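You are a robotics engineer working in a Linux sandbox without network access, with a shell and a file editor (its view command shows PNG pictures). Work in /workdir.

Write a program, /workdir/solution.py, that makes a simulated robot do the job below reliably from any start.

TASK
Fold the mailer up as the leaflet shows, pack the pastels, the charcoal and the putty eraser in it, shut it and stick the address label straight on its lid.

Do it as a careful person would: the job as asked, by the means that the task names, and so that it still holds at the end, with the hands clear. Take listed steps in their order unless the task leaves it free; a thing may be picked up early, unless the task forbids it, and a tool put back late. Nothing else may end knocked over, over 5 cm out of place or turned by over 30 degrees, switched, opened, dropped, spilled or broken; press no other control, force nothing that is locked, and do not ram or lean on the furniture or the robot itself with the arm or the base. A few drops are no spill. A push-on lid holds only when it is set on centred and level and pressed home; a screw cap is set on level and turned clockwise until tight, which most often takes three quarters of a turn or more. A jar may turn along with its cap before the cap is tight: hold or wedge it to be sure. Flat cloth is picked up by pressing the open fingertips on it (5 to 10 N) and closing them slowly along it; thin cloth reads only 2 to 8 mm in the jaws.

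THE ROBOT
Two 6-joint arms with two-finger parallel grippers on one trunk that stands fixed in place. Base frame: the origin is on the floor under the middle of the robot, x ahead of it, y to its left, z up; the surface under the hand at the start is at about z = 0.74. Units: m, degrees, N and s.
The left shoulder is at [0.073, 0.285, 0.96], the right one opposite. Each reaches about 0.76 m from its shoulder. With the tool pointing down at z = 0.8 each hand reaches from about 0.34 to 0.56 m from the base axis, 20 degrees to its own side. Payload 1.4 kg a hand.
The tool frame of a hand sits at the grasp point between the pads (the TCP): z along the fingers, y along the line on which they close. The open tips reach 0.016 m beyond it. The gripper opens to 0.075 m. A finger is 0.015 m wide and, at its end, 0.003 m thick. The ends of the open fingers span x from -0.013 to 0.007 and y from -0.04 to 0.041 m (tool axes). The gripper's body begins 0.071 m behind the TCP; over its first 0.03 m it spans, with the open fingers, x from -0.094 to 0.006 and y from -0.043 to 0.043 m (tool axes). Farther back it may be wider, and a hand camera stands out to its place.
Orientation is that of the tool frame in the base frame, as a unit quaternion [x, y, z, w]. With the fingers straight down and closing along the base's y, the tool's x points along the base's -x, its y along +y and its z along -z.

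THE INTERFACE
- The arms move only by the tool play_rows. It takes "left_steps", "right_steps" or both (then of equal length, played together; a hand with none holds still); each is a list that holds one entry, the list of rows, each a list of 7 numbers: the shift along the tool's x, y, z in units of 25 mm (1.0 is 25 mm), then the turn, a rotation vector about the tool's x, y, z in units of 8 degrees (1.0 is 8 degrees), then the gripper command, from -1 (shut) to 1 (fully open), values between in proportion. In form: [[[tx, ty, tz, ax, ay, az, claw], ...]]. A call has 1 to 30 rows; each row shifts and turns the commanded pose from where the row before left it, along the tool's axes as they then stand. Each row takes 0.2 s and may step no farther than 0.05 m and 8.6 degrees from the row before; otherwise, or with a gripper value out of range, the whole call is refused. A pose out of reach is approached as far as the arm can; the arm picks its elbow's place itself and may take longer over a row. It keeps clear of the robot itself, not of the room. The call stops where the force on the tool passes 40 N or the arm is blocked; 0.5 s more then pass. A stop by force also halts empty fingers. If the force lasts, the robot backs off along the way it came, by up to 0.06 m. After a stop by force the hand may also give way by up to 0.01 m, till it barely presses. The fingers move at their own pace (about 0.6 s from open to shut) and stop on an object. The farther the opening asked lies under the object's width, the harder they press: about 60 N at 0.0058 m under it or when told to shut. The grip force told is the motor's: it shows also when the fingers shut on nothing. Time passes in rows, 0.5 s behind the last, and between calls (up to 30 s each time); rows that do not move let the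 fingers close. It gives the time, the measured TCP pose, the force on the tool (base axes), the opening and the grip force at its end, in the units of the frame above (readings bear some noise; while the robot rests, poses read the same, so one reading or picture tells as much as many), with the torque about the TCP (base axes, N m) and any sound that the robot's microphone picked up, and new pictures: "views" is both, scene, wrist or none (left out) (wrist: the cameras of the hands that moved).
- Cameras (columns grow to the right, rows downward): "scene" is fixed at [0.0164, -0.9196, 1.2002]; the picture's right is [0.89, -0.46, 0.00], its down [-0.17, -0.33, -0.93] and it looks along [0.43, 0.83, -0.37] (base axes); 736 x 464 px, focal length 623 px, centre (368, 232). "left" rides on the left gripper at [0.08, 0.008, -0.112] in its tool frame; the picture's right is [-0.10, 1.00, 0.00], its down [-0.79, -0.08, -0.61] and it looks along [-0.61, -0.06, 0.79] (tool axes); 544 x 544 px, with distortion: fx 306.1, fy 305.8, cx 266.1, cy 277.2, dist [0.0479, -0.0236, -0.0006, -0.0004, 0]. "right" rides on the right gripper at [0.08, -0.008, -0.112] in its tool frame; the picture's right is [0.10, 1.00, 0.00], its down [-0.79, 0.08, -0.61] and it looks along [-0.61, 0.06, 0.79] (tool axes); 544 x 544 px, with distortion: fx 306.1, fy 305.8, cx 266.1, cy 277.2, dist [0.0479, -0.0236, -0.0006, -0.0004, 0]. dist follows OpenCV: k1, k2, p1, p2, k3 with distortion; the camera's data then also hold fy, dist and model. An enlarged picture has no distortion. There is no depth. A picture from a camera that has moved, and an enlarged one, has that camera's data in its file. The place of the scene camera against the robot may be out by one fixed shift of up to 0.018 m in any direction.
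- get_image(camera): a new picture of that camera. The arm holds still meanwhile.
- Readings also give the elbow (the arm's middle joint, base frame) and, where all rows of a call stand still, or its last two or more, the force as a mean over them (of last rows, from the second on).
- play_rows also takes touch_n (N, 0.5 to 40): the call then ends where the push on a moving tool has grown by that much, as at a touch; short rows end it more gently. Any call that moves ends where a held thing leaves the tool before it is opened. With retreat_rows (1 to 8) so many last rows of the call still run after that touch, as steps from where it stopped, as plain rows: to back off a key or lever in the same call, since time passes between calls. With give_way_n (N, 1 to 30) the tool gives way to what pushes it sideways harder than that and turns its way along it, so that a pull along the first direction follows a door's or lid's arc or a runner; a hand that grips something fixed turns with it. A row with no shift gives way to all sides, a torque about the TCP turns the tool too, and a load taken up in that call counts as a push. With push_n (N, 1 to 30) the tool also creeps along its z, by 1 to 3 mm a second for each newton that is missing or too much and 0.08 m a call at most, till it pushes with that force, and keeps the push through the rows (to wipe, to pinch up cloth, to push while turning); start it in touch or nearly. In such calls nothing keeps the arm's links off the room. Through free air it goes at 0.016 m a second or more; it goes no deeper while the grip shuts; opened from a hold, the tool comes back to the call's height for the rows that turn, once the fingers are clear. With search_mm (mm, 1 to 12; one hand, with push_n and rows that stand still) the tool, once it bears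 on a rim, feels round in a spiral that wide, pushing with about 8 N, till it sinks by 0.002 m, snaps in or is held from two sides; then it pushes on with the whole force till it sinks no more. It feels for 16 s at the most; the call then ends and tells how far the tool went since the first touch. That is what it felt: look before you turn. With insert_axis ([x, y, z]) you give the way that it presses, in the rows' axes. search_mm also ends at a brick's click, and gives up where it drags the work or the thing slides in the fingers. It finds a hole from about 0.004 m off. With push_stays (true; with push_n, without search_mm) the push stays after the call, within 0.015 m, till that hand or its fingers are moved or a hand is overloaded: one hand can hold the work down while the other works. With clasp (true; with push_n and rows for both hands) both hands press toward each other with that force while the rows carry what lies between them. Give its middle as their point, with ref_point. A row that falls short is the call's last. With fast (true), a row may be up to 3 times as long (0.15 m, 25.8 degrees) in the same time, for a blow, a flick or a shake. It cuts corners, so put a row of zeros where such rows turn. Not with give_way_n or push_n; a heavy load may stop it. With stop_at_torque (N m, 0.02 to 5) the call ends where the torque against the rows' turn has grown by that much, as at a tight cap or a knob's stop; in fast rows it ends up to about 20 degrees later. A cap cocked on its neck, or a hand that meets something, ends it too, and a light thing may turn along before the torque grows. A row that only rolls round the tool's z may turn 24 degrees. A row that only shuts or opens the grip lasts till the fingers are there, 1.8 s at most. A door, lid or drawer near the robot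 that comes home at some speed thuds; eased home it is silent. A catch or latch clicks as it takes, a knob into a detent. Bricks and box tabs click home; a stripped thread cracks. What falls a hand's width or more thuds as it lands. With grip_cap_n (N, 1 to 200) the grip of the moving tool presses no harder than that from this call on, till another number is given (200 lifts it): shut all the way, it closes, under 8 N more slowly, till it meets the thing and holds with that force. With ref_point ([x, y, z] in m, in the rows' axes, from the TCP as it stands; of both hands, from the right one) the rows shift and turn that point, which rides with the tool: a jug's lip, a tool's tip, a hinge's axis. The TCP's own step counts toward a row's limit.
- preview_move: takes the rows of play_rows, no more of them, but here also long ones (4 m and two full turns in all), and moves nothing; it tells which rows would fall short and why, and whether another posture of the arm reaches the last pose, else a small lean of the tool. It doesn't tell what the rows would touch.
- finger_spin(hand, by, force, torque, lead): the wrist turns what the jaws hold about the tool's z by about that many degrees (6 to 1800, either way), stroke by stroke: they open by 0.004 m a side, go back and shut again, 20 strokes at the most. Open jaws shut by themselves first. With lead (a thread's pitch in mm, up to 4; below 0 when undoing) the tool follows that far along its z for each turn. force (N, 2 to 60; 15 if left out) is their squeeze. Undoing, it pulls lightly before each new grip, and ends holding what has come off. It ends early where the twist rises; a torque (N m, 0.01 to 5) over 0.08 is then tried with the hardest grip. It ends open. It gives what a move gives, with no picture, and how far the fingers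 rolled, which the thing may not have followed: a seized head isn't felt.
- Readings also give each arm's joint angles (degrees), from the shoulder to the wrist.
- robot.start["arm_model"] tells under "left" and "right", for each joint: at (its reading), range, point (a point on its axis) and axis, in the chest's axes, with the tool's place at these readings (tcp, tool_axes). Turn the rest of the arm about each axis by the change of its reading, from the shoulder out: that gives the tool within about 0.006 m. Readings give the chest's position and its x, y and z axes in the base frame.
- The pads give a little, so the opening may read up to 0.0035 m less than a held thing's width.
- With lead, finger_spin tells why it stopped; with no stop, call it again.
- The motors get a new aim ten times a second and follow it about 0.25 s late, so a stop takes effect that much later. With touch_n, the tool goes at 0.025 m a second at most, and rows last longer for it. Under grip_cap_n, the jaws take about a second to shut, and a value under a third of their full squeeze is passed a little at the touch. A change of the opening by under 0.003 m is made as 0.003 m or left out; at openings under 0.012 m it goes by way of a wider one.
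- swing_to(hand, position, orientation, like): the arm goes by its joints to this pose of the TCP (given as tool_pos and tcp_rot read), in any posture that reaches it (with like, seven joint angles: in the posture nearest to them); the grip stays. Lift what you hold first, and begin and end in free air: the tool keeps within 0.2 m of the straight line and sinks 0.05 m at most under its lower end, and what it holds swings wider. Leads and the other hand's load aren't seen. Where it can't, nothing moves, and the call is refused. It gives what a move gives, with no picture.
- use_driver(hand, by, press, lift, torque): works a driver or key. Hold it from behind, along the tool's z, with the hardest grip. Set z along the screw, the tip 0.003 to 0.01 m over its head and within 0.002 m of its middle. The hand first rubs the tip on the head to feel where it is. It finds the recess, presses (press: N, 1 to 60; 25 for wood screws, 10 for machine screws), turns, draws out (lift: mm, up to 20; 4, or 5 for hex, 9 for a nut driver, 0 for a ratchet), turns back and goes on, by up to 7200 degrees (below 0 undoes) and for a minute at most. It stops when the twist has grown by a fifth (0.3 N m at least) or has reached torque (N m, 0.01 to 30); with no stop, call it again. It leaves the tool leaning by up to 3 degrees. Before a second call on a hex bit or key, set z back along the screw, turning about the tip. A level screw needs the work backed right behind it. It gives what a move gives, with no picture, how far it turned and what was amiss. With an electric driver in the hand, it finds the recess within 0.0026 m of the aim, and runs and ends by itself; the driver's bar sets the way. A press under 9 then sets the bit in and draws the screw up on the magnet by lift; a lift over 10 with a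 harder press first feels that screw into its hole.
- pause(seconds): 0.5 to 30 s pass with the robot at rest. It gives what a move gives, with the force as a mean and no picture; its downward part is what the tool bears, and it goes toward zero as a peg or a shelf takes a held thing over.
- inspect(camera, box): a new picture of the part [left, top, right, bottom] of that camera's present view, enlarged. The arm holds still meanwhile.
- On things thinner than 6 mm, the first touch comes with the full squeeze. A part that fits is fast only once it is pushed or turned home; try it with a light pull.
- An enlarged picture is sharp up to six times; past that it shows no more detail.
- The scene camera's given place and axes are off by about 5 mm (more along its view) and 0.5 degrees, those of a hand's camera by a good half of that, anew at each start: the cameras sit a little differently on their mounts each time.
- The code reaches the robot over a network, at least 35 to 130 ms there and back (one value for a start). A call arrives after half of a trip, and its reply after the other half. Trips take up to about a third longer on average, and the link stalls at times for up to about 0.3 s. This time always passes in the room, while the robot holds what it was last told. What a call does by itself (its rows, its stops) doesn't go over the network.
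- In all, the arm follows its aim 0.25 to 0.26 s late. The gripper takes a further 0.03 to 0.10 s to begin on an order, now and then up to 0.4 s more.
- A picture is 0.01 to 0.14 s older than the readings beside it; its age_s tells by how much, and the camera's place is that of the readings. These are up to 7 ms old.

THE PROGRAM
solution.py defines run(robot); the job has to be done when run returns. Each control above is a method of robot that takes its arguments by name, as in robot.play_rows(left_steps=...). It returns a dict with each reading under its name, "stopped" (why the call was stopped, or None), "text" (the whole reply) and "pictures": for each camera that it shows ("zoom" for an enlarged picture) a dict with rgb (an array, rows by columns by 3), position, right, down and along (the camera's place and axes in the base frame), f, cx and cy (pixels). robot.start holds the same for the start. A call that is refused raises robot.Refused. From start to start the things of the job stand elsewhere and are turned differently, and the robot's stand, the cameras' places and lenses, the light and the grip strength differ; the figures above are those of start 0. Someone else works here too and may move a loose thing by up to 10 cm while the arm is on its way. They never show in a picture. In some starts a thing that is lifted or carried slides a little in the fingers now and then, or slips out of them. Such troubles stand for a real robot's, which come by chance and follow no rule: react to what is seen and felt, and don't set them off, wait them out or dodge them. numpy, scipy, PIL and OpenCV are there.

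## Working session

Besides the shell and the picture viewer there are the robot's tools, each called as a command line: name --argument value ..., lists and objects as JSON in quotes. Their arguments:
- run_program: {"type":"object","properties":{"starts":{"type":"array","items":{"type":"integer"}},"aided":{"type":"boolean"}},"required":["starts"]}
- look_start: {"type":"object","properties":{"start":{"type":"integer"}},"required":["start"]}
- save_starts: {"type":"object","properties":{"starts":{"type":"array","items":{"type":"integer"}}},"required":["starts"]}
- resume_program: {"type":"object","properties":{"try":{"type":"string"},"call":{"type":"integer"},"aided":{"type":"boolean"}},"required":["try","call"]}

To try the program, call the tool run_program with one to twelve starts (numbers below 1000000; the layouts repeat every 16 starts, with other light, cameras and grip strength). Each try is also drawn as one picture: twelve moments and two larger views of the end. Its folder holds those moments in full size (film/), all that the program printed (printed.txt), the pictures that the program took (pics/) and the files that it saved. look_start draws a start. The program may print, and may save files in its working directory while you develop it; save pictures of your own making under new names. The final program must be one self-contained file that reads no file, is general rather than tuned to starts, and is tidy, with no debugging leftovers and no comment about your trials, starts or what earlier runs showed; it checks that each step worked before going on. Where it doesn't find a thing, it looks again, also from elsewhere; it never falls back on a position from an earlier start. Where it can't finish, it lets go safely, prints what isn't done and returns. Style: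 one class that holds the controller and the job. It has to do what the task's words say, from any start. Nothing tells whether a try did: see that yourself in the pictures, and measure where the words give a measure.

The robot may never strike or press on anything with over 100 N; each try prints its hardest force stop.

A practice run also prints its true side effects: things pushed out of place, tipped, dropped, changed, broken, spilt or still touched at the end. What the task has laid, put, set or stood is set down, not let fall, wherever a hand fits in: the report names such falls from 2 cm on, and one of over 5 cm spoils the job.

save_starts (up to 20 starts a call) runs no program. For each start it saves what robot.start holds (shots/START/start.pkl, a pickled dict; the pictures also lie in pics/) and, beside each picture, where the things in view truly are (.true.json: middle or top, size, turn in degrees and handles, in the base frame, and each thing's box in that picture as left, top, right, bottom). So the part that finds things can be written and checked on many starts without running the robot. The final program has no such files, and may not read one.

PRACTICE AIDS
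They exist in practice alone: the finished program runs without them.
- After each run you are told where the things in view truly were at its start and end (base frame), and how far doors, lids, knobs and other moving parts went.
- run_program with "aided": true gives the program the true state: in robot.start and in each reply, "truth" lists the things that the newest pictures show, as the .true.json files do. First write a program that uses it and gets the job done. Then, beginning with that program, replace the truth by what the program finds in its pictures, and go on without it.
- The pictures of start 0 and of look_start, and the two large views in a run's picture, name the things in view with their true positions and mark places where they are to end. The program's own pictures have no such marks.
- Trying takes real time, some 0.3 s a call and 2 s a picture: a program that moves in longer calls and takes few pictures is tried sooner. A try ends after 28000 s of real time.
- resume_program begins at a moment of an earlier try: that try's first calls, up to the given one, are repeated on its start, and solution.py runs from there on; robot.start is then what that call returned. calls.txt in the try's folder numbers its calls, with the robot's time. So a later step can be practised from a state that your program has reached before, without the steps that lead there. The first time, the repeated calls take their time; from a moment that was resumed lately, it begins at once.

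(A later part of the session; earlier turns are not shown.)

```bash
cd /workdir; grep -n 'LAYING\|ON_LABEL =' dev/*.py; cat dev/lid.py; cat dev/dbg.py
```

```text
dev/ctl.py:28:ON_LABEL = rx(46) @ ry(-30) @ down(0)
dev/ctl.py:31:LAYING = [(2.5, 77), (-8, 66), (-17, 54), (-24, 40), (-27, 27), (-29, 16)]
dev/fin.py:121:        self.move({"left": [holding(y, z) @ mend for y, z in LAYING]}, speed=0.03, rest=1)

    # ------------------------------------------------------------ the lid's flaps

    def bending(self, h, grip, angles, rests, weight):
        """The pose in which a hand that pinches a flap of the lid holds the creases at `angles` against their spring."""
        point, R = self.held(grip, **angles)
        creases = [self.crease(name, **angles) for name in ("back", *angles)]
        A = np.array([np.r_[np.cross(C[:3, 0], (point - C[:3, 3]) * MM), C[:3, 0]] for C in creases])
        moments = [0] + [crease_moment(name, angle, rests[name]) for name, angle in angles.items()]
        effort, slack = np.diag([100.0] * 3 + [0.5] * 3), np.diag([0.1] + [1e-4] * len(angles))
        load = np.r_[-weight * UP, 0, 0, 0]
        wrench = load + effort @ A.T @ np.linalg.solve(A @ effort @ A.T + slack, moments - A @ load)
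        return self.pressing(h, point, R, wrench[:3], moment=wrench[3:])

    def between(self, **ends):
        """The states through which the creases pass on their way to these angles."""
        begins = [self.angles.get(name, 0) for name in ends]
        count = int(np.abs(np.subtract(list(ends.values()), begins)).max() / 12) + 2
        return [dict(zip(ends, k)) for k in np.linspace(begins, list(ends.values()), count)[1:]]

    def carry(self, grips, rests, lid, angle, weight=0):
        """Takes pinched flaps of the lid, and the lid by them, to these angles."""
        states = self.between(lid=lid, **{grip.panel: angle for grip in grips.values()})
        self.turning({h: [self.bending(h, grip, {name: state[name] for name in ("lid", grip.panel)},
                                       {"lid": max(rests[0], state["lid"] - 6), grip.panel: rests[1]}, weight)
                          for state in states] for h, grip in grips.items()}, states, speed=0.08, rest=1)
        self.note(list(grips)[0], 'carried')

    def fold_tuck(self):
        self.clamp("left", lean=38)
        self.park("right")
        grips = {"right": grip_on("tuck", (15, 272), (-0.6, -1), (1, 0))}
        self.pinch("right", grips["right"], 75, tuck=36)
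        self.carry(grips, (self.angles["lid"], 0), -32, 112)
        self.dwell("right", 'bent')
        self.carry(grips, (-6, 68), -3, 73)
        self.release("right")
        self.angles.update(lid=-3, tuck=66)
        self.side_view("right", lid=(-60, 20), tuck=(0, 120))
        require(self.angles["tuck"] > 45, "the tuck flap isn't folded")

    def fold_wing(self, h):
        """One finger pushes the wing round while the other comes to back the lid, and the two squeeze the fold."""
        s, name = SIDE[h], "wing" + h[0].upper()
        R = rx(-2) @ ry(s * 62) @ down(90 - 90 * s)

        def fork(wing, lid, back, off=0.0, pushing=False):
            P = panel_poses({**self.angles, "lid": lid, name: wing})[name]
            point = apply(P, np.array([s * 129, 192, -off]) * MM) / MM
            gap = np.clip(61 + back - point[1], 0, 75)
            force = P[:3, 2] * (1, wing < 90, 0) * crease_moment(name, wing) / (42 * MM) * pushing
            return self.pressing(h, point, R, force, np.array([-7.5, s * gap / 2, 16]) * MM), gap

        self.clamp(OTHER[h], lean=25 if h == "left" else 38)
        self.side_view(h, lid=(-45, 15))
        start = fork(0, self.angles["lid"], -99, off=24)[0]
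        self.glide({h: shifted(start, self.mailer[:3, :3] @ (s * 55, 0, 25) * MM)}, jaws=0)
        self.move({h: start}, rest=1)
        way = [(12, self.angles["lid"], -99), (20, 6, -30), (40, 7, -15), (60, 4, 5), (78, 2, 18), (95, 0, 18), (112, 0, 10),
               (128, 0, 3), (140, 0, 0), (151, 0, 0)]
        path, gaps = zip(*(fork(*row, pushing=True) for row in way))
        self.turning({h: path}, [{name: wing, "lid": lid} for wing, lid, _ in way], jaws=list(gaps), speed=0.04, rest=2)
        self.dwell(h, 'squeezed')
        way = [(135, 0, 3), (115, 0, 8), (95, 0, 12), (75, 0, 12)]
        path, gaps = zip(*(fork(*row) for row in way))
        self.turning({h: path}, [{name: max(wing, 92), "lid": lid} for wing, lid, _ in way], jaws=list(gaps), speed=0.06)
        self.move({h: shifted(self.goal[h], self.mailer[:3, :3] @ (s * 60, 0, 20) * MM)})
        self.note(h, 'free')
        self.park(h)
        self.side_view(h, lid=(-30, 15), **{name: (0, 120)})
        require(self.angles[name] > 82, f"the lid's {h} wing isn't folded in")

    def spot(self, panel, place, off=0.0, **angles):
        """A place (mm) on a panel's outer face, and the way into the panel there."""
        P = panel_poses({**self.angles, **angles})[panel]
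        return apply(P, np.array([*place, -3 - off]) * MM) / MM, P[:3, 2]

    def tuck_in(self):
        """One hand presses the lid down while the other bends the tuck flap in behind the front wall."""
        on_lid, tuck_spot, rest = rx(-6) @ ry(-35) @ down(180), (-7, 284), self.angles["tuck"]

        def on_tuck(lid):
            return rx(np.interp(lid, (-15, 45), (20, 50))) @ ry(25) @ down(0)

        def lever(lid):
            return np.interp(lid, (18, 42), (55, 35))

        def bending(tuck):
            return PANELS["tuck"].stiffness * (tuck - rest) / (40 * MM)

        def pusher(lid, tuck):
            point, normal = self.spot("tuck", tuck_spot, 3, lid=lid, tuck=tuck)
            return self.pressing("right", point, on_tuck(lid), normal * bending(tuck))

        def backer(lid, tuck):
            point, normal = self.spot("lid", (7, 130 + lever(lid)), lid=lid)
            moment = 0.33 - bending(tuck) * (30 + 114 * np.cos(np.radians(tuck))) * MM
            return self.pressing("left", point, on_lid, normal * moment / (lever(lid) * MM))

        def bend(lid, tuck, harder=0.0):
            states = self.between(lid=lid, tuck=tuck)
            self.turning({"left": [shifted(backer(**state), -harder * MM * UP) for state in states],
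                          "right": [pusher(**state) for state in states]}, states, speed=0.03, rest=2)
            self.note("left", 'tuck%d' % lid)
            self.note("right", 'tuck')

        self.release(*HANDS)
        self.side_view("right", lid=(-30, 70))
        lid = self.angles["lid"]
        self.glide({"right": self.at(self.spot("tuck", tuck_spot, 30)[0] + (30, -10, 25), on_tuck(lid))}, jaws=0)
        self.move({"right": [self.at(self.spot("tuck", tuck_spot, off)[0], on_tuck(lid)) for off in (25, 6)]}, speed=0.08, rest=1)
        states = self.between(lid=max(18, lid + 4), tuck=rest + 8)
        self.turning({"right": [pusher(**state) for state in states]}, states, speed=0.05, rest=1)
        self.note("right", 'lowered')
        over = self.spot("lid", (7, 130 + lever(self.angles["lid"])), 18)[0]
        self.glide({"left": self.at(over + (-110, 0, 50), on_lid)}, jaws=0)
        self.move({"left": self.at(over, on_lid)}, rest=1)
        self.move({"left": backer(**states[-1])}, speed=0.04, rest=1)
        self.note("left", 'backed')
        bend(42, rest + 14)
        self.locate("right", lid=(20, 70))
        bend(43, 118)
        for harder in (0, 4, 8):
            bend(66, 118, harder)
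            self.locate("left", lid=(20, 85))
            if self.angles["lid"] > 64:
                break
        require(self.angles["lid"] > 62, "the tuck flap doesn't go in")
        bend(68, 102, harder)
        self.move({"right": self.hand("right") @ pose((0, 0, -20 * MM)),
                   "left": self.pressing("left", self.tip("left"), on_lid, -11 * UP)}, speed=0.04)
        self.note("left", 'tucked')
        self.move({"right": self.at((10, -75, 140), on_tuck(0))})

    def shut(self):
        if self.angles["lid"] < 72:
            self.tuck_in()
        R, states = rx(27) @ ry(25) @ down(0), [dict(lid=lid, tuck=171 - 0.9 * lid) for lid in (66, 75, 85, 90)]
        self.glide({"right": self.at((0, -25, 135), R)}, jaws=0)
        self.turning({"right": [self.pressing("right", self.spot("lid", (-7, 222), **state)[0], R, -5 * UP) for state in states]},
                     states, speed=0.05)
        self.note("right", 'down')
        self.move({"right": self.pressing("right", self.tip("right"), R, -18 * UP)}, speed=0.04, rest=3)
        self.note("right", 'home')
        self.lift_off(*(h for h in HANDS if self.tip(h)[2] < 150), height=150)
        self.park("left")
        self.angles.update(lid=91.5, tuck=88, wingL=92, wingR=92)
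        self.side_view("right", lid=(0, 95))
        require(self.angles["lid"] > 86, "the lid doesn't stay shut")
        self.lock(back=90.5, lid=91, tuck=88, wingL=92, wingR=92)

import pickle, os, time, traceback, glob
np.set_printoptions(precision=3, suppress=True, linewidth=200)
LOG=open('log.txt','w')
def log(*a): print(*a,file=LOG,flush=True)
SHORT={'front wall':'front','back wall':'back','lid':'lid','tuck flap':'tuck'}
for _s,_t in(('left','L'),('right','R')):
    for _a,_b in(('front ear','fear'),('back ear','bear'),('outer wall','outer'),('wall top','top'),('inner wall','inner'),('lid wing','wing')): SHORT[f'{_s} {_a}']=_b+_t
def fm(v,n=1): return ','.join(f'{x:.{n}f}' for x in v)
LAST=[99,99]; SNAP={}; PEEK={}; STEP={}; STOP=[]
class Counted:
    def __init__(s,robot,n=0): s.r=robot; s.n=n; s.start=robot.start; s.Refused=robot.Refused; s.truth=robot.start.get('truth',[])
    def __getattr__(s,k):
        def f(**kw):
            s.n+=1
            r=getattr(s.r,k)(**kw)
            if 'truth' in r: s.truth=r['truth']
            if k!='preview_move':
                ex=[l for l in r['text'].split('\n') if not l.startswith(('left_','right_','chest','t:','left joints','right joints','taken')) and 'times; it has' not in l and 'stops so far' not in l and l.strip()]
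                if ex or r['stopped']: log('   #',s.n,k,r['stopped'] or '',' | '.join(ex)[:260])
            elif 'short' in r['text']: log('   #',s.n,'preview',r['text'][-230:].replace('\n',' '))
            return r
        return f
class Dbg(Job):
    def ck(s,tag):
        d={k:v for k,v in s.__dict__.items() if k!='robot'}; d['reply']={k:v for k,v in s.reply.items() if k!='pictures'}
        pickle.dump((s.robot.n,d),open(f'ck_{tag}.pkl','wb'))
    def note(s,h,tag,local=(0,0,TIP)):
        s.show(h,tag,local); s.ck('c%d'%s.robot.n)
        if tag in PEEK:
            for g in HANDS:
                v=s.look(g); s.seen(v,fit_mailer(v,s.mailer,s.angles,PEEK[tag],['wingL','wingR']),PEEK[tag])
        if tag in SNAP: s.snap(*SNAP.pop(tag))
        if tag in STOP: raise SystemError(tag)
    def starting(s,i,name):
        log('=====',i,name,'call',s.robot.n,'t',s.reply['t'],time.strftime('%H:%M:%S')); s.ck(str(i))
        if i>=LAST[0]: raise SystemError('last')
    def troubled(s,e):
        log(s.robot.n,'TROUBLE',str(e)[:160],[f"{f.name}:{f.lineno}" for f in traceback.extract_tb(e.__traceback__)][1:]); LAST[1]-=1
        if LAST[1]<0: raise SystemError('troubles')
    def say(s,*a): log(s.robot.n,*a)
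    def sighted(s,name,T,score):
        t=thing(s,name); log(s.robot.n,'SIGHT',name,'%.2f'%score,fm([*T[:2,3]*1000,yaw_of(T)],0),t and 'true '+fm([*np.array(t['centre'])*1000,t['yaw'],t['tilt']],0))
    def seen(s,view,fit,doubt):
        tr=s.ang(); m=s.tm()
        d=dict(view.__dict__); d.pop('votes',0)
        pickle.dump(dict(view={k:(v.astype('f2') if k in('colour','chroma','teal','grey') else v) for k,v in d.items()},mailer=s.mailer,angles=dict(s.angles),doubt=doubt,true=tr,tm=m),open(f'view_{s.robot.n:03d}.pkl','wb'))
        if not fit: log(s.robot.n,'SEE',view.hand[0],'no fit'); return
        mv=inv(s.mailer)@fit.mailer; e=inv(s.tpose())@fit.mailer if m else np.eye(4)
        log(s.robot.n,'SEE',view.hand[0],'%.2f/%d'%(fit.share,sum(fit.shown.values())),'mv',fm([*mv[:2,3]*1000,yaw_of(mv)]),'err',fm([*e[:2,3]*1000,yaw_of(e)],0),' '.join(f"{k}={v:.0f}"+(f"({tr[k]:.0f})" if k in tr and abs(tr[k]-v)>2 else '') for k,v in fit.angles.items() if k in doubt or (k in tr and abs(tr[k]-v)>3)))
    def turning(s,paths,states,**o):
        n=STEP.get(len(states),0) if len(states[0])==3 else 0
        if not n: return Job.turning(s,paths,states,**o)
        for i in range(0,len(states),n):
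            Job.turning(s,{h:p[i:i+n] for h,p in paths.items()},states[i:i+n],**{k:(v[i:i+n] if isinstance(v,list) else v) for k,v in o.items()})
            h=list(paths)[0]; s.note(h,'st%d'%(i//n),(0,SIDE[h]*s.gap(h)/2,TIP))
            if 'st%d'%(i//n) in STOP: raise Unfinished('stop')
    def tpose(s):
        m=s.tm(); return flat_pose(m['centre'][0],m['centre'][1],m['yaw'])
    def follow(s):
        "truth-aided update of mailer pose and angles"
        s.take(s.robot.play_rows(left_steps=[[[0,0,0,0,0,0,s.opening['left']/37.5-1]]],views='scene'))
        T=s.tpose()
        if 'off' not in s.__dict__: s.off=s.mailer@inv(T)
        s.mailer=s.off@T; s.angles.update(s.ang())
    def ang(s):
        return {SHORT[t['name'][7:]]:t['now'] for t in s.robot.truth if 'moves' in t and t['name'][7:] in SHORT}
    def tm(s):
        for t in s.robot.truth:
            if t['name']=='mailer': return t
    def mm(s,m):
        if not m: return ''
        t=f"M({m['centre'][0]},{m['centre'][1]},{m['centre'][2]},{m['yaw']},t{m['tilt']}) "
        if t==s.__dict__.get('_m'): return ''
        s._m=t; return t
    def tr(s):
        m=s.tm(); old=s.__dict__.setdefault('_a',{}); new={k:v for k,v in sorted(s.ang().items()) if abs(v-old.get(k,0))>0.7}; old.update(new)
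        return s.mm(m)+' '.join(f'{k}={v:.0f}' for k,v in new.items())
    def show(s,h,tag='',local=(0,0,TIP)):
        T=s.hand(h); M=inv(s.mailer); p=apply(M@T,local)*1000; g=apply(M@s.goal[h],local)*1000
        log(s.robot.n,tag,h[0],'p',fm(p),'d',fm(g-p,0),'F',fm(M[:3,:3]@s.force(h),0),'g%.0f'%(s.gap(h)*1000),s.tr())
    def snap(s,at=(0,0,0.04),w=0.16):
        sc=s.scene; v=apply(s.mailer,at)-sc['position']; z=v@sc['along']; c=np.array([v@sc['right'],v@sc['down']])/z*sc['f']+[sc['cx'],sc['cy']]; k=w*sc['f']/z
        s.robot.inspect(camera='scene',box=[int(max(0,c[0]-k*1.58)),int(max(0,c[1]-k)),int(min(736,c[0]+k*1.58)),int(min(464,c[1]+k))]); log(s.robot.n,'snap',s.tr())
def begin(robot,ck=None):
    if ck is None:
        j=Dbg(Counted(robot)); j.scene={k:v for k,v in robot.start['pictures']['scene'].items() if k!='rgb'}; return j
    n,d=pickle.load(open(glob.glob(f'/workdir/runs/{ck[0]}*/ck_{ck[1]}.pkl')[0],'rb')); j=Dbg.__new__(Dbg); j.carrier=None; j.adrift=set(); j.__dict__.update(d); j.robot=Counted(robot,n); return j
def run(robot):
    try: exp(robot)
    except Exception as e: log("EXC",repr(e)[:200],[f"{f.name}:{f.lineno}" for f in traceback.extract_tb(e.__traceback__)][1:])
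def ori(az,tx=0,ty=0):
    "mailer-frame orientation: camera side toward azimuth az, then top leaned by tx toward +x, ty toward +y"
    z=-unit([np.tan(np.radians(tx)),np.tan(np.radians(ty)),1]); ax=np.cross((0,0,-1),z); n=np.linalg.norm(ax)
    R=aim((0,0,-1),(np.cos(np.radians(az)),np.sin(np.radians(az)),0))
    return (turn(ax/n,np.degrees(np.arcsin(n))) if n>1e-9 else np.eye(3))@R
def wz(j,h,local=POINT,w=50):
    c=apply(inv(j.mount[h]),local); u,v=c[:2]/c[2]*306+(266,277)
    j.robot.inspect(camera=h,box=[int(max(0,u-w)),int(max(0,v-w)),int(min(544,u+w)),int(min(544,v+w))])
def cheat(j):
    m=j.tm(); j.mailer=flat_pose(m['centre'][0],m['centre'][1],m['yaw'])
def cs(t): return np.cos(np.radians(t)),np.sin(np.radians(t))
def refind(j,h):
    v=j.look(h); T,H,share=fit_blank(v,j.mailer); T=v.T@T; j.mailer=flat_pose(T[0,3],T[1,3],yaw_of(T)); log('refind %.2f'%share,fm(T[:3,3]*1000),'%.1f'%yaw_of(T),j.tr())
def thing(j,name):
    for t in j.robot.truth:
        if t['name']==name: return t
def lab(j,tag,name='label'):
    t=thing(j,name); log(j.robot.n,tag,t and {k:v for k,v in t.items() if k not in('name','box')})
def preview(j,h,T):
    q,m=any_inverse(j.chain[h],j.errors[h],T)
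    if m<5: return None
    steps=j.plan(h,[j.posed(h,k) for k in np.linspace(j.aimed[h],q,13)[1:]])[0]
    r=j.robot.preview_move(**{h+'_steps':[[np.r_[s[:3]/0.025,np.degrees(s[3:])/8,0.0].tolist() for s in steps]]})
    return m,r['text']
def resume(robot,*ck):
    j=begin(robot,ck); j.robot.truth=robot.start.get('truth',[]); return j
```

```bash
cd /workdir; cat dev/ctl.py
```

```text
# ---------------------------------------------------------------- the job

PARKED = np.array([-8, 4, 101, 73, 90, -8.0])
SURVEY = np.array([(0, 21, 103, 67, 51, -8), (27, -18, 144, -1, 81, 26), (72, 7, 120, 52, 134, -43),
                   (57, 53, 52, 76, 104, -74), (63, 38, 62, 78, 130, 66)], float)
POINT = np.array([0, 0, TIP])
UP = np.array([0, 0, 1.0])
# The ways of the fingertips that work on a side: their place across the mailer and above the table (mm), the hand's
# lean, the opening (mm), the push across and up (N), and the angles of the outer wall, the wall's top and the inner wall.
RAISING = np.array([
    (215, 7, 2, 72, 0, 0, 0, 0, 15), (207, 8, 4, 72, -2.5, 0, 0, 0, 16), (203, 25, 13, 64, -3, 1, 0, 3, 22),
    (195, 44, 25, 54, -3, 1, 2, 7, 31), (181, 59, 32, 46, -2.5, 1, 8, 10, 35), (163, 79, 30, 44, -2, 1, 20, 10, 37),
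    (136, 100, 20, 44, -2.5, 1, 40, 10, 36), (105, 112, 10, 44, -2.5, 1, 61, 8, 32), (82, 115, 5, 44, -2.5, 0, 76, 7, 29),
    (135, 105, 20, 50, 0, 0, 53, 1, 19), (188, 90, 34, 50, 0, 0, 33, 0, 22)], float)
CREASING = np.array([
    (152, 39, 35, 36, 0, 0, 33, 0, 22), (152, 39, 35, 0, 0, 0, 34, 15, 5), (157, 31, 14, 0, 2, -3, 31, 43, 2),
    (161, 22, -7, 0, 2, -4, 18, 77, 2), (163, 12, -28, 0, 1.5, -4, 6, 96, 16), (145, 48, -10, 0, 0, 0, 42, 57, 1),
    (145, 48, -10, 30, 0, 0, 31, 50, 18), (138, 95, -10, 40, 0, 0, 31, 50, 18), (140, 145, 0, 50, 0, 0, 31, 50, 18)], float)
ROLLING = np.array([
    (200, 120, 30, 60, 0, 0, 31, 50, 18), (195, 78, 30, 60, 0, 0, 31, 50, 18), (140, 64, 30, 60, -2, 0, 51, 73, 24),
    (105, 70, 28, 54, -3, -1, 73, 72, 23), (86, 62, 25, 44, -3, -3, 82, 77, 26), (84, 48, 16, 38, -3, -4, 88, 92, 33),
    (85, 33, 6, 34, -2, -3, 90, 95, 48), (87, 16, 0, 32, -1, 0, 90, 92, 66)], float)
OVER_SIDE = rx(20) @ down(-90)
SIDE_HOME = {"fear": 89.6, "bear": 89.6, "outer": 89.6, "top": 86, "inner": 93}
LID_GRIP = {h: grip_on("lid", (s * 76, 184), (-s * 0.77, -0.64), (s, 0)) for h, s in SIDE.items()}
ON_LABEL = rx(46) @ ry(-30) @ down(0)
CORNER = np.array([-7.5 * MM, 0, TIP])
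# The way of the fingertips that lay the label down: their place along the lid and above it (mm).
LAYING = [(2.5, 77), (-8, 66), (-17, 54), (-24, 40), (-27, 27), (-29, 16)]
BOARD, FEEDER = TABLE + 8 * MM, TABLE + 75 * MM
GOODS_PLACES = [(0.42, -0.34), (0.3, -0.34), (0.52, -0.34), (0.42, -0.48), (0.3, -0.48), (0.42, -0.22)]
LABEL_PLACES = [(0.39, 0.38), (0.3, 0.36), (0.47, 0.4), (0.36, 0.5), (0.36, 0.25)]
# For each of the goods: how far from its middle it is gripped (mm), with what force (N), and where in the mailer
# its left end is set down (mm).
PACKING = {"charcoal": (10, 10, (-63, 8)), "pastels": (18, 10, (-73, -7)), "putty eraser": (0, 6, (30, -7))}


class Unfinished(Exception):
    """A step has not had its effect."""


def require(condition, trouble):
    if not condition:
        raise Unfinished(trouble)


class Job:
    def __init__(self, robot):
        self.robot = robot
        self.reply = robot.start
        chest = np.array(robot.start["chest position"])
        self.chain = {h: make_chain(robot.start["arm_model"][h], chest) for h in HANDS}
        self.errors = {h: ERROR_MEAN.copy() for h in HANDS}
        self.mount = dict(MOUNTS)
        self.heading = {h: np.zeros(6) for h in HANDS}
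        self.opening = {h: 75 for h in HANDS}
        self.command, self.aimed, self.goal = {}, {}, {}
        self.resync()
        self.adrift = set()
        self.mailer = self.home = self.label = self.carrier = self.clamping = self.pin = self.set_down = None
        self.angles = dict.fromkeys(list(PANELS)[1:], 0.0)
        self.locked = set()
        self.holding = {}
        self.clicks = 0

    # ------------------------------------------------------------ readings

    def joints(self, h):
        return np.array(self.reply[h + "_joint angles"])[JOINTS]

    def read_pose(self, h):
        return pose(self.reply[h + "_tool_pos"], Rotation.from_quat(self.reply[h + "_tcp_rot"]).as_matrix())

    def gap(self, h):
        return self.reply[h + "_finger_gap"]

    def force(self, h):
        return np.array(self.reply[h + "_wrist_force"])

    def hand(self, h):
        """Where the hand truly is."""
        q, chain = self.joints(h), self.chain[h]
        return self.read_pose(h) @ inv(forward(chain, q)[0]) @ self.posed(h, q - PLAY * self.heading[h])

    def posed(self, h, q):
        return true_forward(self.chain[h], self.errors[h], q)

    def tip(self, h, local=POINT):
        """A point of the hand in the mailer's frame, in millimetres."""
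        return apply(inv(self.mailer) @ self.hand(h), local) / MM

    def take(self, reply):
        before = {h: self.joints(h) for h in HANDS}
        self.reply = reply
        self.clicks += reply["text"].count("click")
        for h in HANDS:
            moved = self.joints(h) - before[h]
            self.heading[h] = np.clip(self.heading[h] + moved / 0.15 * (np.abs(moved) > 0.15), -1, 1)
        if self.carrier:
            h, grip = self.carrier
            T = self.hand(h) @ grip
            self.mailer = flat_pose(T[0, 3], T[1, 3], yaw_of(T))

    def attach(self, h):
        """From now on the mailer is taken to move with this hand."""
        self.carrier = h, inv(self.hand(h)) @ self.mailer

    def aim_at(self, h, q):
        self.command[h], self.aimed[h], self.goal[h] = forward(self.chain[h], q)[0], q, self.posed(h, q)

    def resync(self):
        for h in HANDS:
            self.command[h], self.aimed[h], self.goal[h] = self.read_pose(h), self.joints(h), self.hand(h)

    # ------------------------------------------------------------ motion

    def at(self, point, R, local=POINT):
        """The hand's pose with its point `local` on `point` (mm) and turned by R, both in the mailer's frame."""
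        return self.mailer @ hand_at(np.array(point, float) * MM, R, local)

    def posture(self, h, goal):
        q, margin = any_inverse(self.chain[h], self.errors[h], goal)
        if margin < 0.5:
            raise Unfinished(f"the {h} hand can't reach {np.round(goal[:3, 3], 3)}: {np.round(q)}")
        return q

    def pressing(self, h, point, R, force, local=POINT, moment=(0, 0, 0)):
        """As `at`, but so far beyond that the soft joints push there with `force` and twist with `moment`."""
        q = self.posture(h, self.at(point, R, local))
        T, points, axes = forward(self.chain[h], q)
        M = self.mailer[:3, :3]
        torque = np.cross(axes, apply(T, local) - points) @ M @ force + axes @ M @ moment
        return self.posed(h, q + np.degrees(torque / STIFFNESS))

    def move(self, paths, speed=0.15, rest=0, jaws=None, halts=3, **options):
        """Takes each hand through its poses, in step with the other; `jaws` is the opening (mm), or one for each pose."""
        paths = {h: [p] if isinstance(p, np.ndarray) else list(p) for h, p in paths.items()}
        legs = max(map(len, paths.values()))
        paths = {h: [self.goal[h]] + p + p[-1:] * (legs - len(p)) for h, p in paths.items()}
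        goals, marks = {h: [] for h in paths}, []
        for i in range(legs):
            steps = [untwist(inv(p[i]) @ p[i + 1]) for p in paths.values()]
            n = max(max(np.linalg.norm(s[:3]) / (0.2 * speed), np.degrees(np.linalg.norm(s[3:])) / 7.5) for s in steps)
            n = max(1, int(np.ceil(n - 1e-6)))
            marks.append(n + (marks[-1] if marks else -1))
            for h, p in paths.items():
                goals[h] += [blend(p[i], p[i + 1], k / n) for k in range(1, n)] + [p[i + 1]]
        goals = {h: g + g[-1:] * rest for h, g in goals.items()}
        openings = {h: np.interp(range(len(g)), marks, np.broadcast_to(self.opening[h] if jaws is None else jaws, legs))
                    for h, g in goals.items()}
        postures = {h: self.plan(h, g) for h, g in goals.items()}
        count = marks[-1] + 1 + rest
        for i in range(0, count, 30):
            rows = {h + "_steps": [self.rows(h, q[i:i + 30], openings[h][i:i + 30])] for h, q in postures.items()}
            self.take(self.robot.play_rows(**rows, **options))
            halt = re.search(r"(?:stopped in|the arm can:) rows? (\d+)", self.reply["text"])
            done = i + int(halt[1]) if halt else min(i + 30, count)
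            for h in goals:
                self.aim_at(h, postures[h][done - 1])
                self.opening[h] = openings[h][done - 1]
            if halt or self.reply["stopped"]:
                self.after_halt(goals)
                require(halts, "an arm is halted time and again")
                if done < count:
                    self.move({h: g[done:] for h, g in goals.items()}, speed, halts=halts - 1,
                              jaws=None if jaws is None else openings[h][done:], **options)
                return

    def after_halt(self, moving):
        """Readies the hands to take up a move that has ended early, unless an arm has met something."""
        stopped, idle = self.reply["stopped"], {h: self.goal[h] for h in HANDS if h not in moving}
        self.adrift.update(HANDS if stopped else moving)
        if stopped:
            self.resync()
            require("left the tool" in stopped, stopped)
            if idle:
                self.move(idle, speed=0.05, halts=1)
        else:
            short = re.search(r"short by ([\d.]+) m and ([\d.]+) deg", self.reply["text"])
            require(short and float(short[1]) < 0.012 and float(short[2]) < 6, "an arm fell short of its aim")

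    def plan(self, h, goals):
        postures = [self.aimed[h]]
        for goal in goals:
            q, margin = inverse(self.chain[h], self.errors[h], goal, postures[-1])
            require(margin > 0.3, f"the {h} hand can't reach {np.round(goal[:3, 3], 3)}")
            postures.append(q)
        return postures[1:]

    def rows(self, h, postures, openings):
        poses = [self.command[h]] + [forward(self.chain[h], q)[0] for q in postures]
        steps = [untwist(inv(a) @ b) for a, b in zip(poses, poses[1:])]
        return [np.r_[step[:3] / 0.025, np.degrees(step[3:]) / 8, np.clip(opening / 37.5 - 1, -1, 1)].tolist()
                for step, opening in zip(steps, openings)]

    def glide(self, goals, **options):
        """Takes each hand by its joints to a pose or a posture."""
        ends = {h: g if g.ndim == 1 else self.posture(h, g) for h, g in goals.items()}
        n = max(int(np.abs(q - self.aimed[h]).max() / 4.5) + 1 for h, q in ends.items())
        return self.move({h: [self.posed(h, k) for k in np.linspace(self.aimed[h], q, n + 1)[1:]]
                          for h, q in ends.items()}, speed=0.24, **options)

    def can_reach(self, h, goal):
        q, margin = any_inverse(self.chain[h], self.errors[h], goal)
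        if margin < 4:
            return False
        rows = self.rows(h, np.linspace(self.aimed[h], q, 9)[1:], [75] * 8)
        return "short" not in self.robot.preview_move(**{h + "_steps": [rows]})["text"]

    def jaws(self, h, opening, **options):
        self.move({h: self.goal[h]}, jaws=opening, **options)

    def rise(self, *hands, height=0.94):
        self.move({h: shifted(self.goal[h], (0, 0, max(0.0, height - self.goal[h][2, 3]))) for h in hands})

    def park(self, *hands):
        """Takes the hands out of the way, where one that has been halted gets an exact aim again."""
        away = {h: PARKED for h in hands if np.abs(self.aimed[h] - PARKED).max() > 1}
        if away:
            self.glide(away)
        for h in sorted(self.adrift.intersection(hands)):
            T = self.command[h]
            self.take(self.robot.swing_to(hand=h, position=T[:3, 3].tolist(), like=self.reply[h + "_joint angles"],
                                          orientation=Rotation.from_matrix(T[:3, :3]).as_quat().tolist()))
            self.adrift.remove(h)

    def settle(self, h, goal, within=1.0 * MM, tries=3, local=POINT):
        """Shifts the command until the fingertips rest at `goal`."""
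        for _ in range(tries):
            miss = apply(goal, local) - apply(self.hand(h), local)
            if np.linalg.norm(miss) < within:
                break
            self.move({h: shifted(self.goal[h], miss)}, rest=1)

    # ------------------------------------------------------------ seeing

    def look(self, h):
        view = make_view(self.robot.get_image(camera=h)["pictures"][h])
        view.hand, view.gap, view.q = h, self.gap(h), self.joints(h) - PLAY * self.heading[h]
        view.slip = view.T @ inv(MOUNTS[h]) @ inv(forward(self.chain[h], self.joints(h))[0])
        view.T = view.slip @ self.posed(h, view.q) @ self.mount[h]
        hide(view, [apply(inv(self.mount[h]), hull) for hull in hand_hulls(view.gap)], 6)
        g = OTHER[h]
        joints = forward(self.chain[g], self.joints(g))[1]
        links = [(self.hand(g), hull) for hull in hand_hulls(self.gap(g)) + WRIST_HULLS]
        links += [(np.eye(4), np.vstack([joints[i] + BALL, joints[i + 1] + BALL])) for i in (2, 3)]
        hide(view, [apply(inv(view.T) @ T, hull) for T, hull in links], 8)
        return view

    def facing(self, eye, target, frame=None):
        """The hand's pose that shows `target` from `eye` (mm) in the part of the picture that the fingers leave free."""
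        R = aim(np.subtract(target, eye), -UP) @ ry(15)
        return (self.mailer if frame is None else frame) @ hand_at(np.multiply(eye, MM), R, MOUNTS["left"][:3, 3] * (1, 0, 1))

    def locate(self, h, view=None, **doubt):
        """Learns the mailer's place and shape from the hand's camera; the named creases may stand anywhere in a range."""
        view = view or self.look(h)
        loose = [name for name, angle in self.angles.items() if abs(angle) > 3 and name not in self.locked]
        for x, y in ((0, 0), (0.07, 0), (-0.07, 0), (0, 0.07), (0, -0.07)):
            fit = fit_mailer(view, self.mailer @ pose((x, y, 0)), self.angles, doubt, loose)
            self.seen(view, fit, doubt)
            if fit and fit.share > (0.65 if x or y else 0.45):
                self.mailer, self.angles = fit.mailer, fit.angles
                if self.carrier:
                    self.attach(self.carrier[0])
                return
        raise Unfinished("the mailer isn't seen where it was")

    def side_view(self, h, **doubt):
        self.glide({h: self.facing((SIDE[h] * 260, -110, 270), (SIDE[h] * 90, 0, 35))}, rest=2)
        self.locate(h, **doubt)

    def sight(self, h, name, near, least=0.68, **search):
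        """The pose of a thing's top, if the hand's camera shows it in the plane of `near`."""
        top, score = find_print(self.look(h), name, near, **search)
        self.sighted(name, top, score)
        return top if score > least else None

    def search(self, h, name, places, level, **search):
        """Looks down at one place after another until a thing shows."""
        for x, y in places:
            near = flat_pose(x, y, -90, level)
            self.glide({h: self.facing((0, (0.26 - x) * 700, (1.05 - level) / MM), (0, 0, 0), near)}, jaws=75, rest=2)
            top = self.sight(h, name, near, **search)
            if top is not None:
                return top
        raise Unfinished(f"the {name} can't be found")

    def survey(self):
        """Looks at the flat blank from many postures to learn where it and the hands truly are."""
        views = []
        self.rise(*HANDS)
        self.park(*HANDS)
        for h in HANDS:
            for i, q in enumerate(SURVEY):
                self.glide({h: q}, jaws=0 if i == 3 else 75, rest=2)
                view = self.look(h)
                view.blank, view.information, share = fit_blank(view, find_blank(view)[0])
                self.say(h[0] + '%.2f' % share)
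                if share > 0.7:
                    views.append(view)
            self.park(h)
            require(sum(view.hand == h for view in views) > 2, f"the {h} hand's camera doesn't show the blank")
        misfit = self.calibrate(views)
        self.say('misfit', np.round(misfit, 1))
        require(misfit.max() < 12, "the pictures of the blank don't agree")

    def calibrate(self, views):
        """Fits the arms' errors and the blank's place to the pictures of the flat blank."""
        n = len(ERROR_MEAN)
        for h in HANDS:
            self.mount[h] = fit_mount(h, [v for v in views if v.hand == h])
        noise = np.diag(np.array([0.4 * MM] * 3 + [0.002] * 3) ** 2)
        roots = [np.linalg.inv(np.linalg.cholesky(9 * np.linalg.inv(v.information) + noise)) for v in views]

        def residual(x):
            parts = []
            for v, root in zip(views, roots):
                errors = x[:n] if v.hand == "left" else x[n:2 * n]
                camera = v.slip @ true_forward(self.chain[v.hand], errors, v.q) @ self.mount[v.hand]
                parts.append(root @ untwist(inv(camera) @ flat_pose(*x[-3:]) @ inv(v.blank)))
            return np.concatenate(parts)

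        seen = views[-1].T @ views[-1].blank
        place = [seen[0, 3], seen[1, 3], yaw_of(seen)]
        x = prior = np.r_[ERROR_MEAN, ERROR_MEAN, place]
        spread = np.r_[ERROR_SPREAD, ERROR_SPREAD, 0.1, 0.1, 20]
        for scale in (200, 20, 4):
            x, _, r = solve(residual, x, prior, spread, scale, sigma=1, rounds=2)
        self.errors, self.mailer = {"left": x[:n], "right": x[n:2 * n]}, flat_pose(*x[-3:])
        for h in HANDS:
            self.goal[h] = self.posed(h, self.aimed[h])
        return np.abs(r).reshape(-1, 6).max(1)
```

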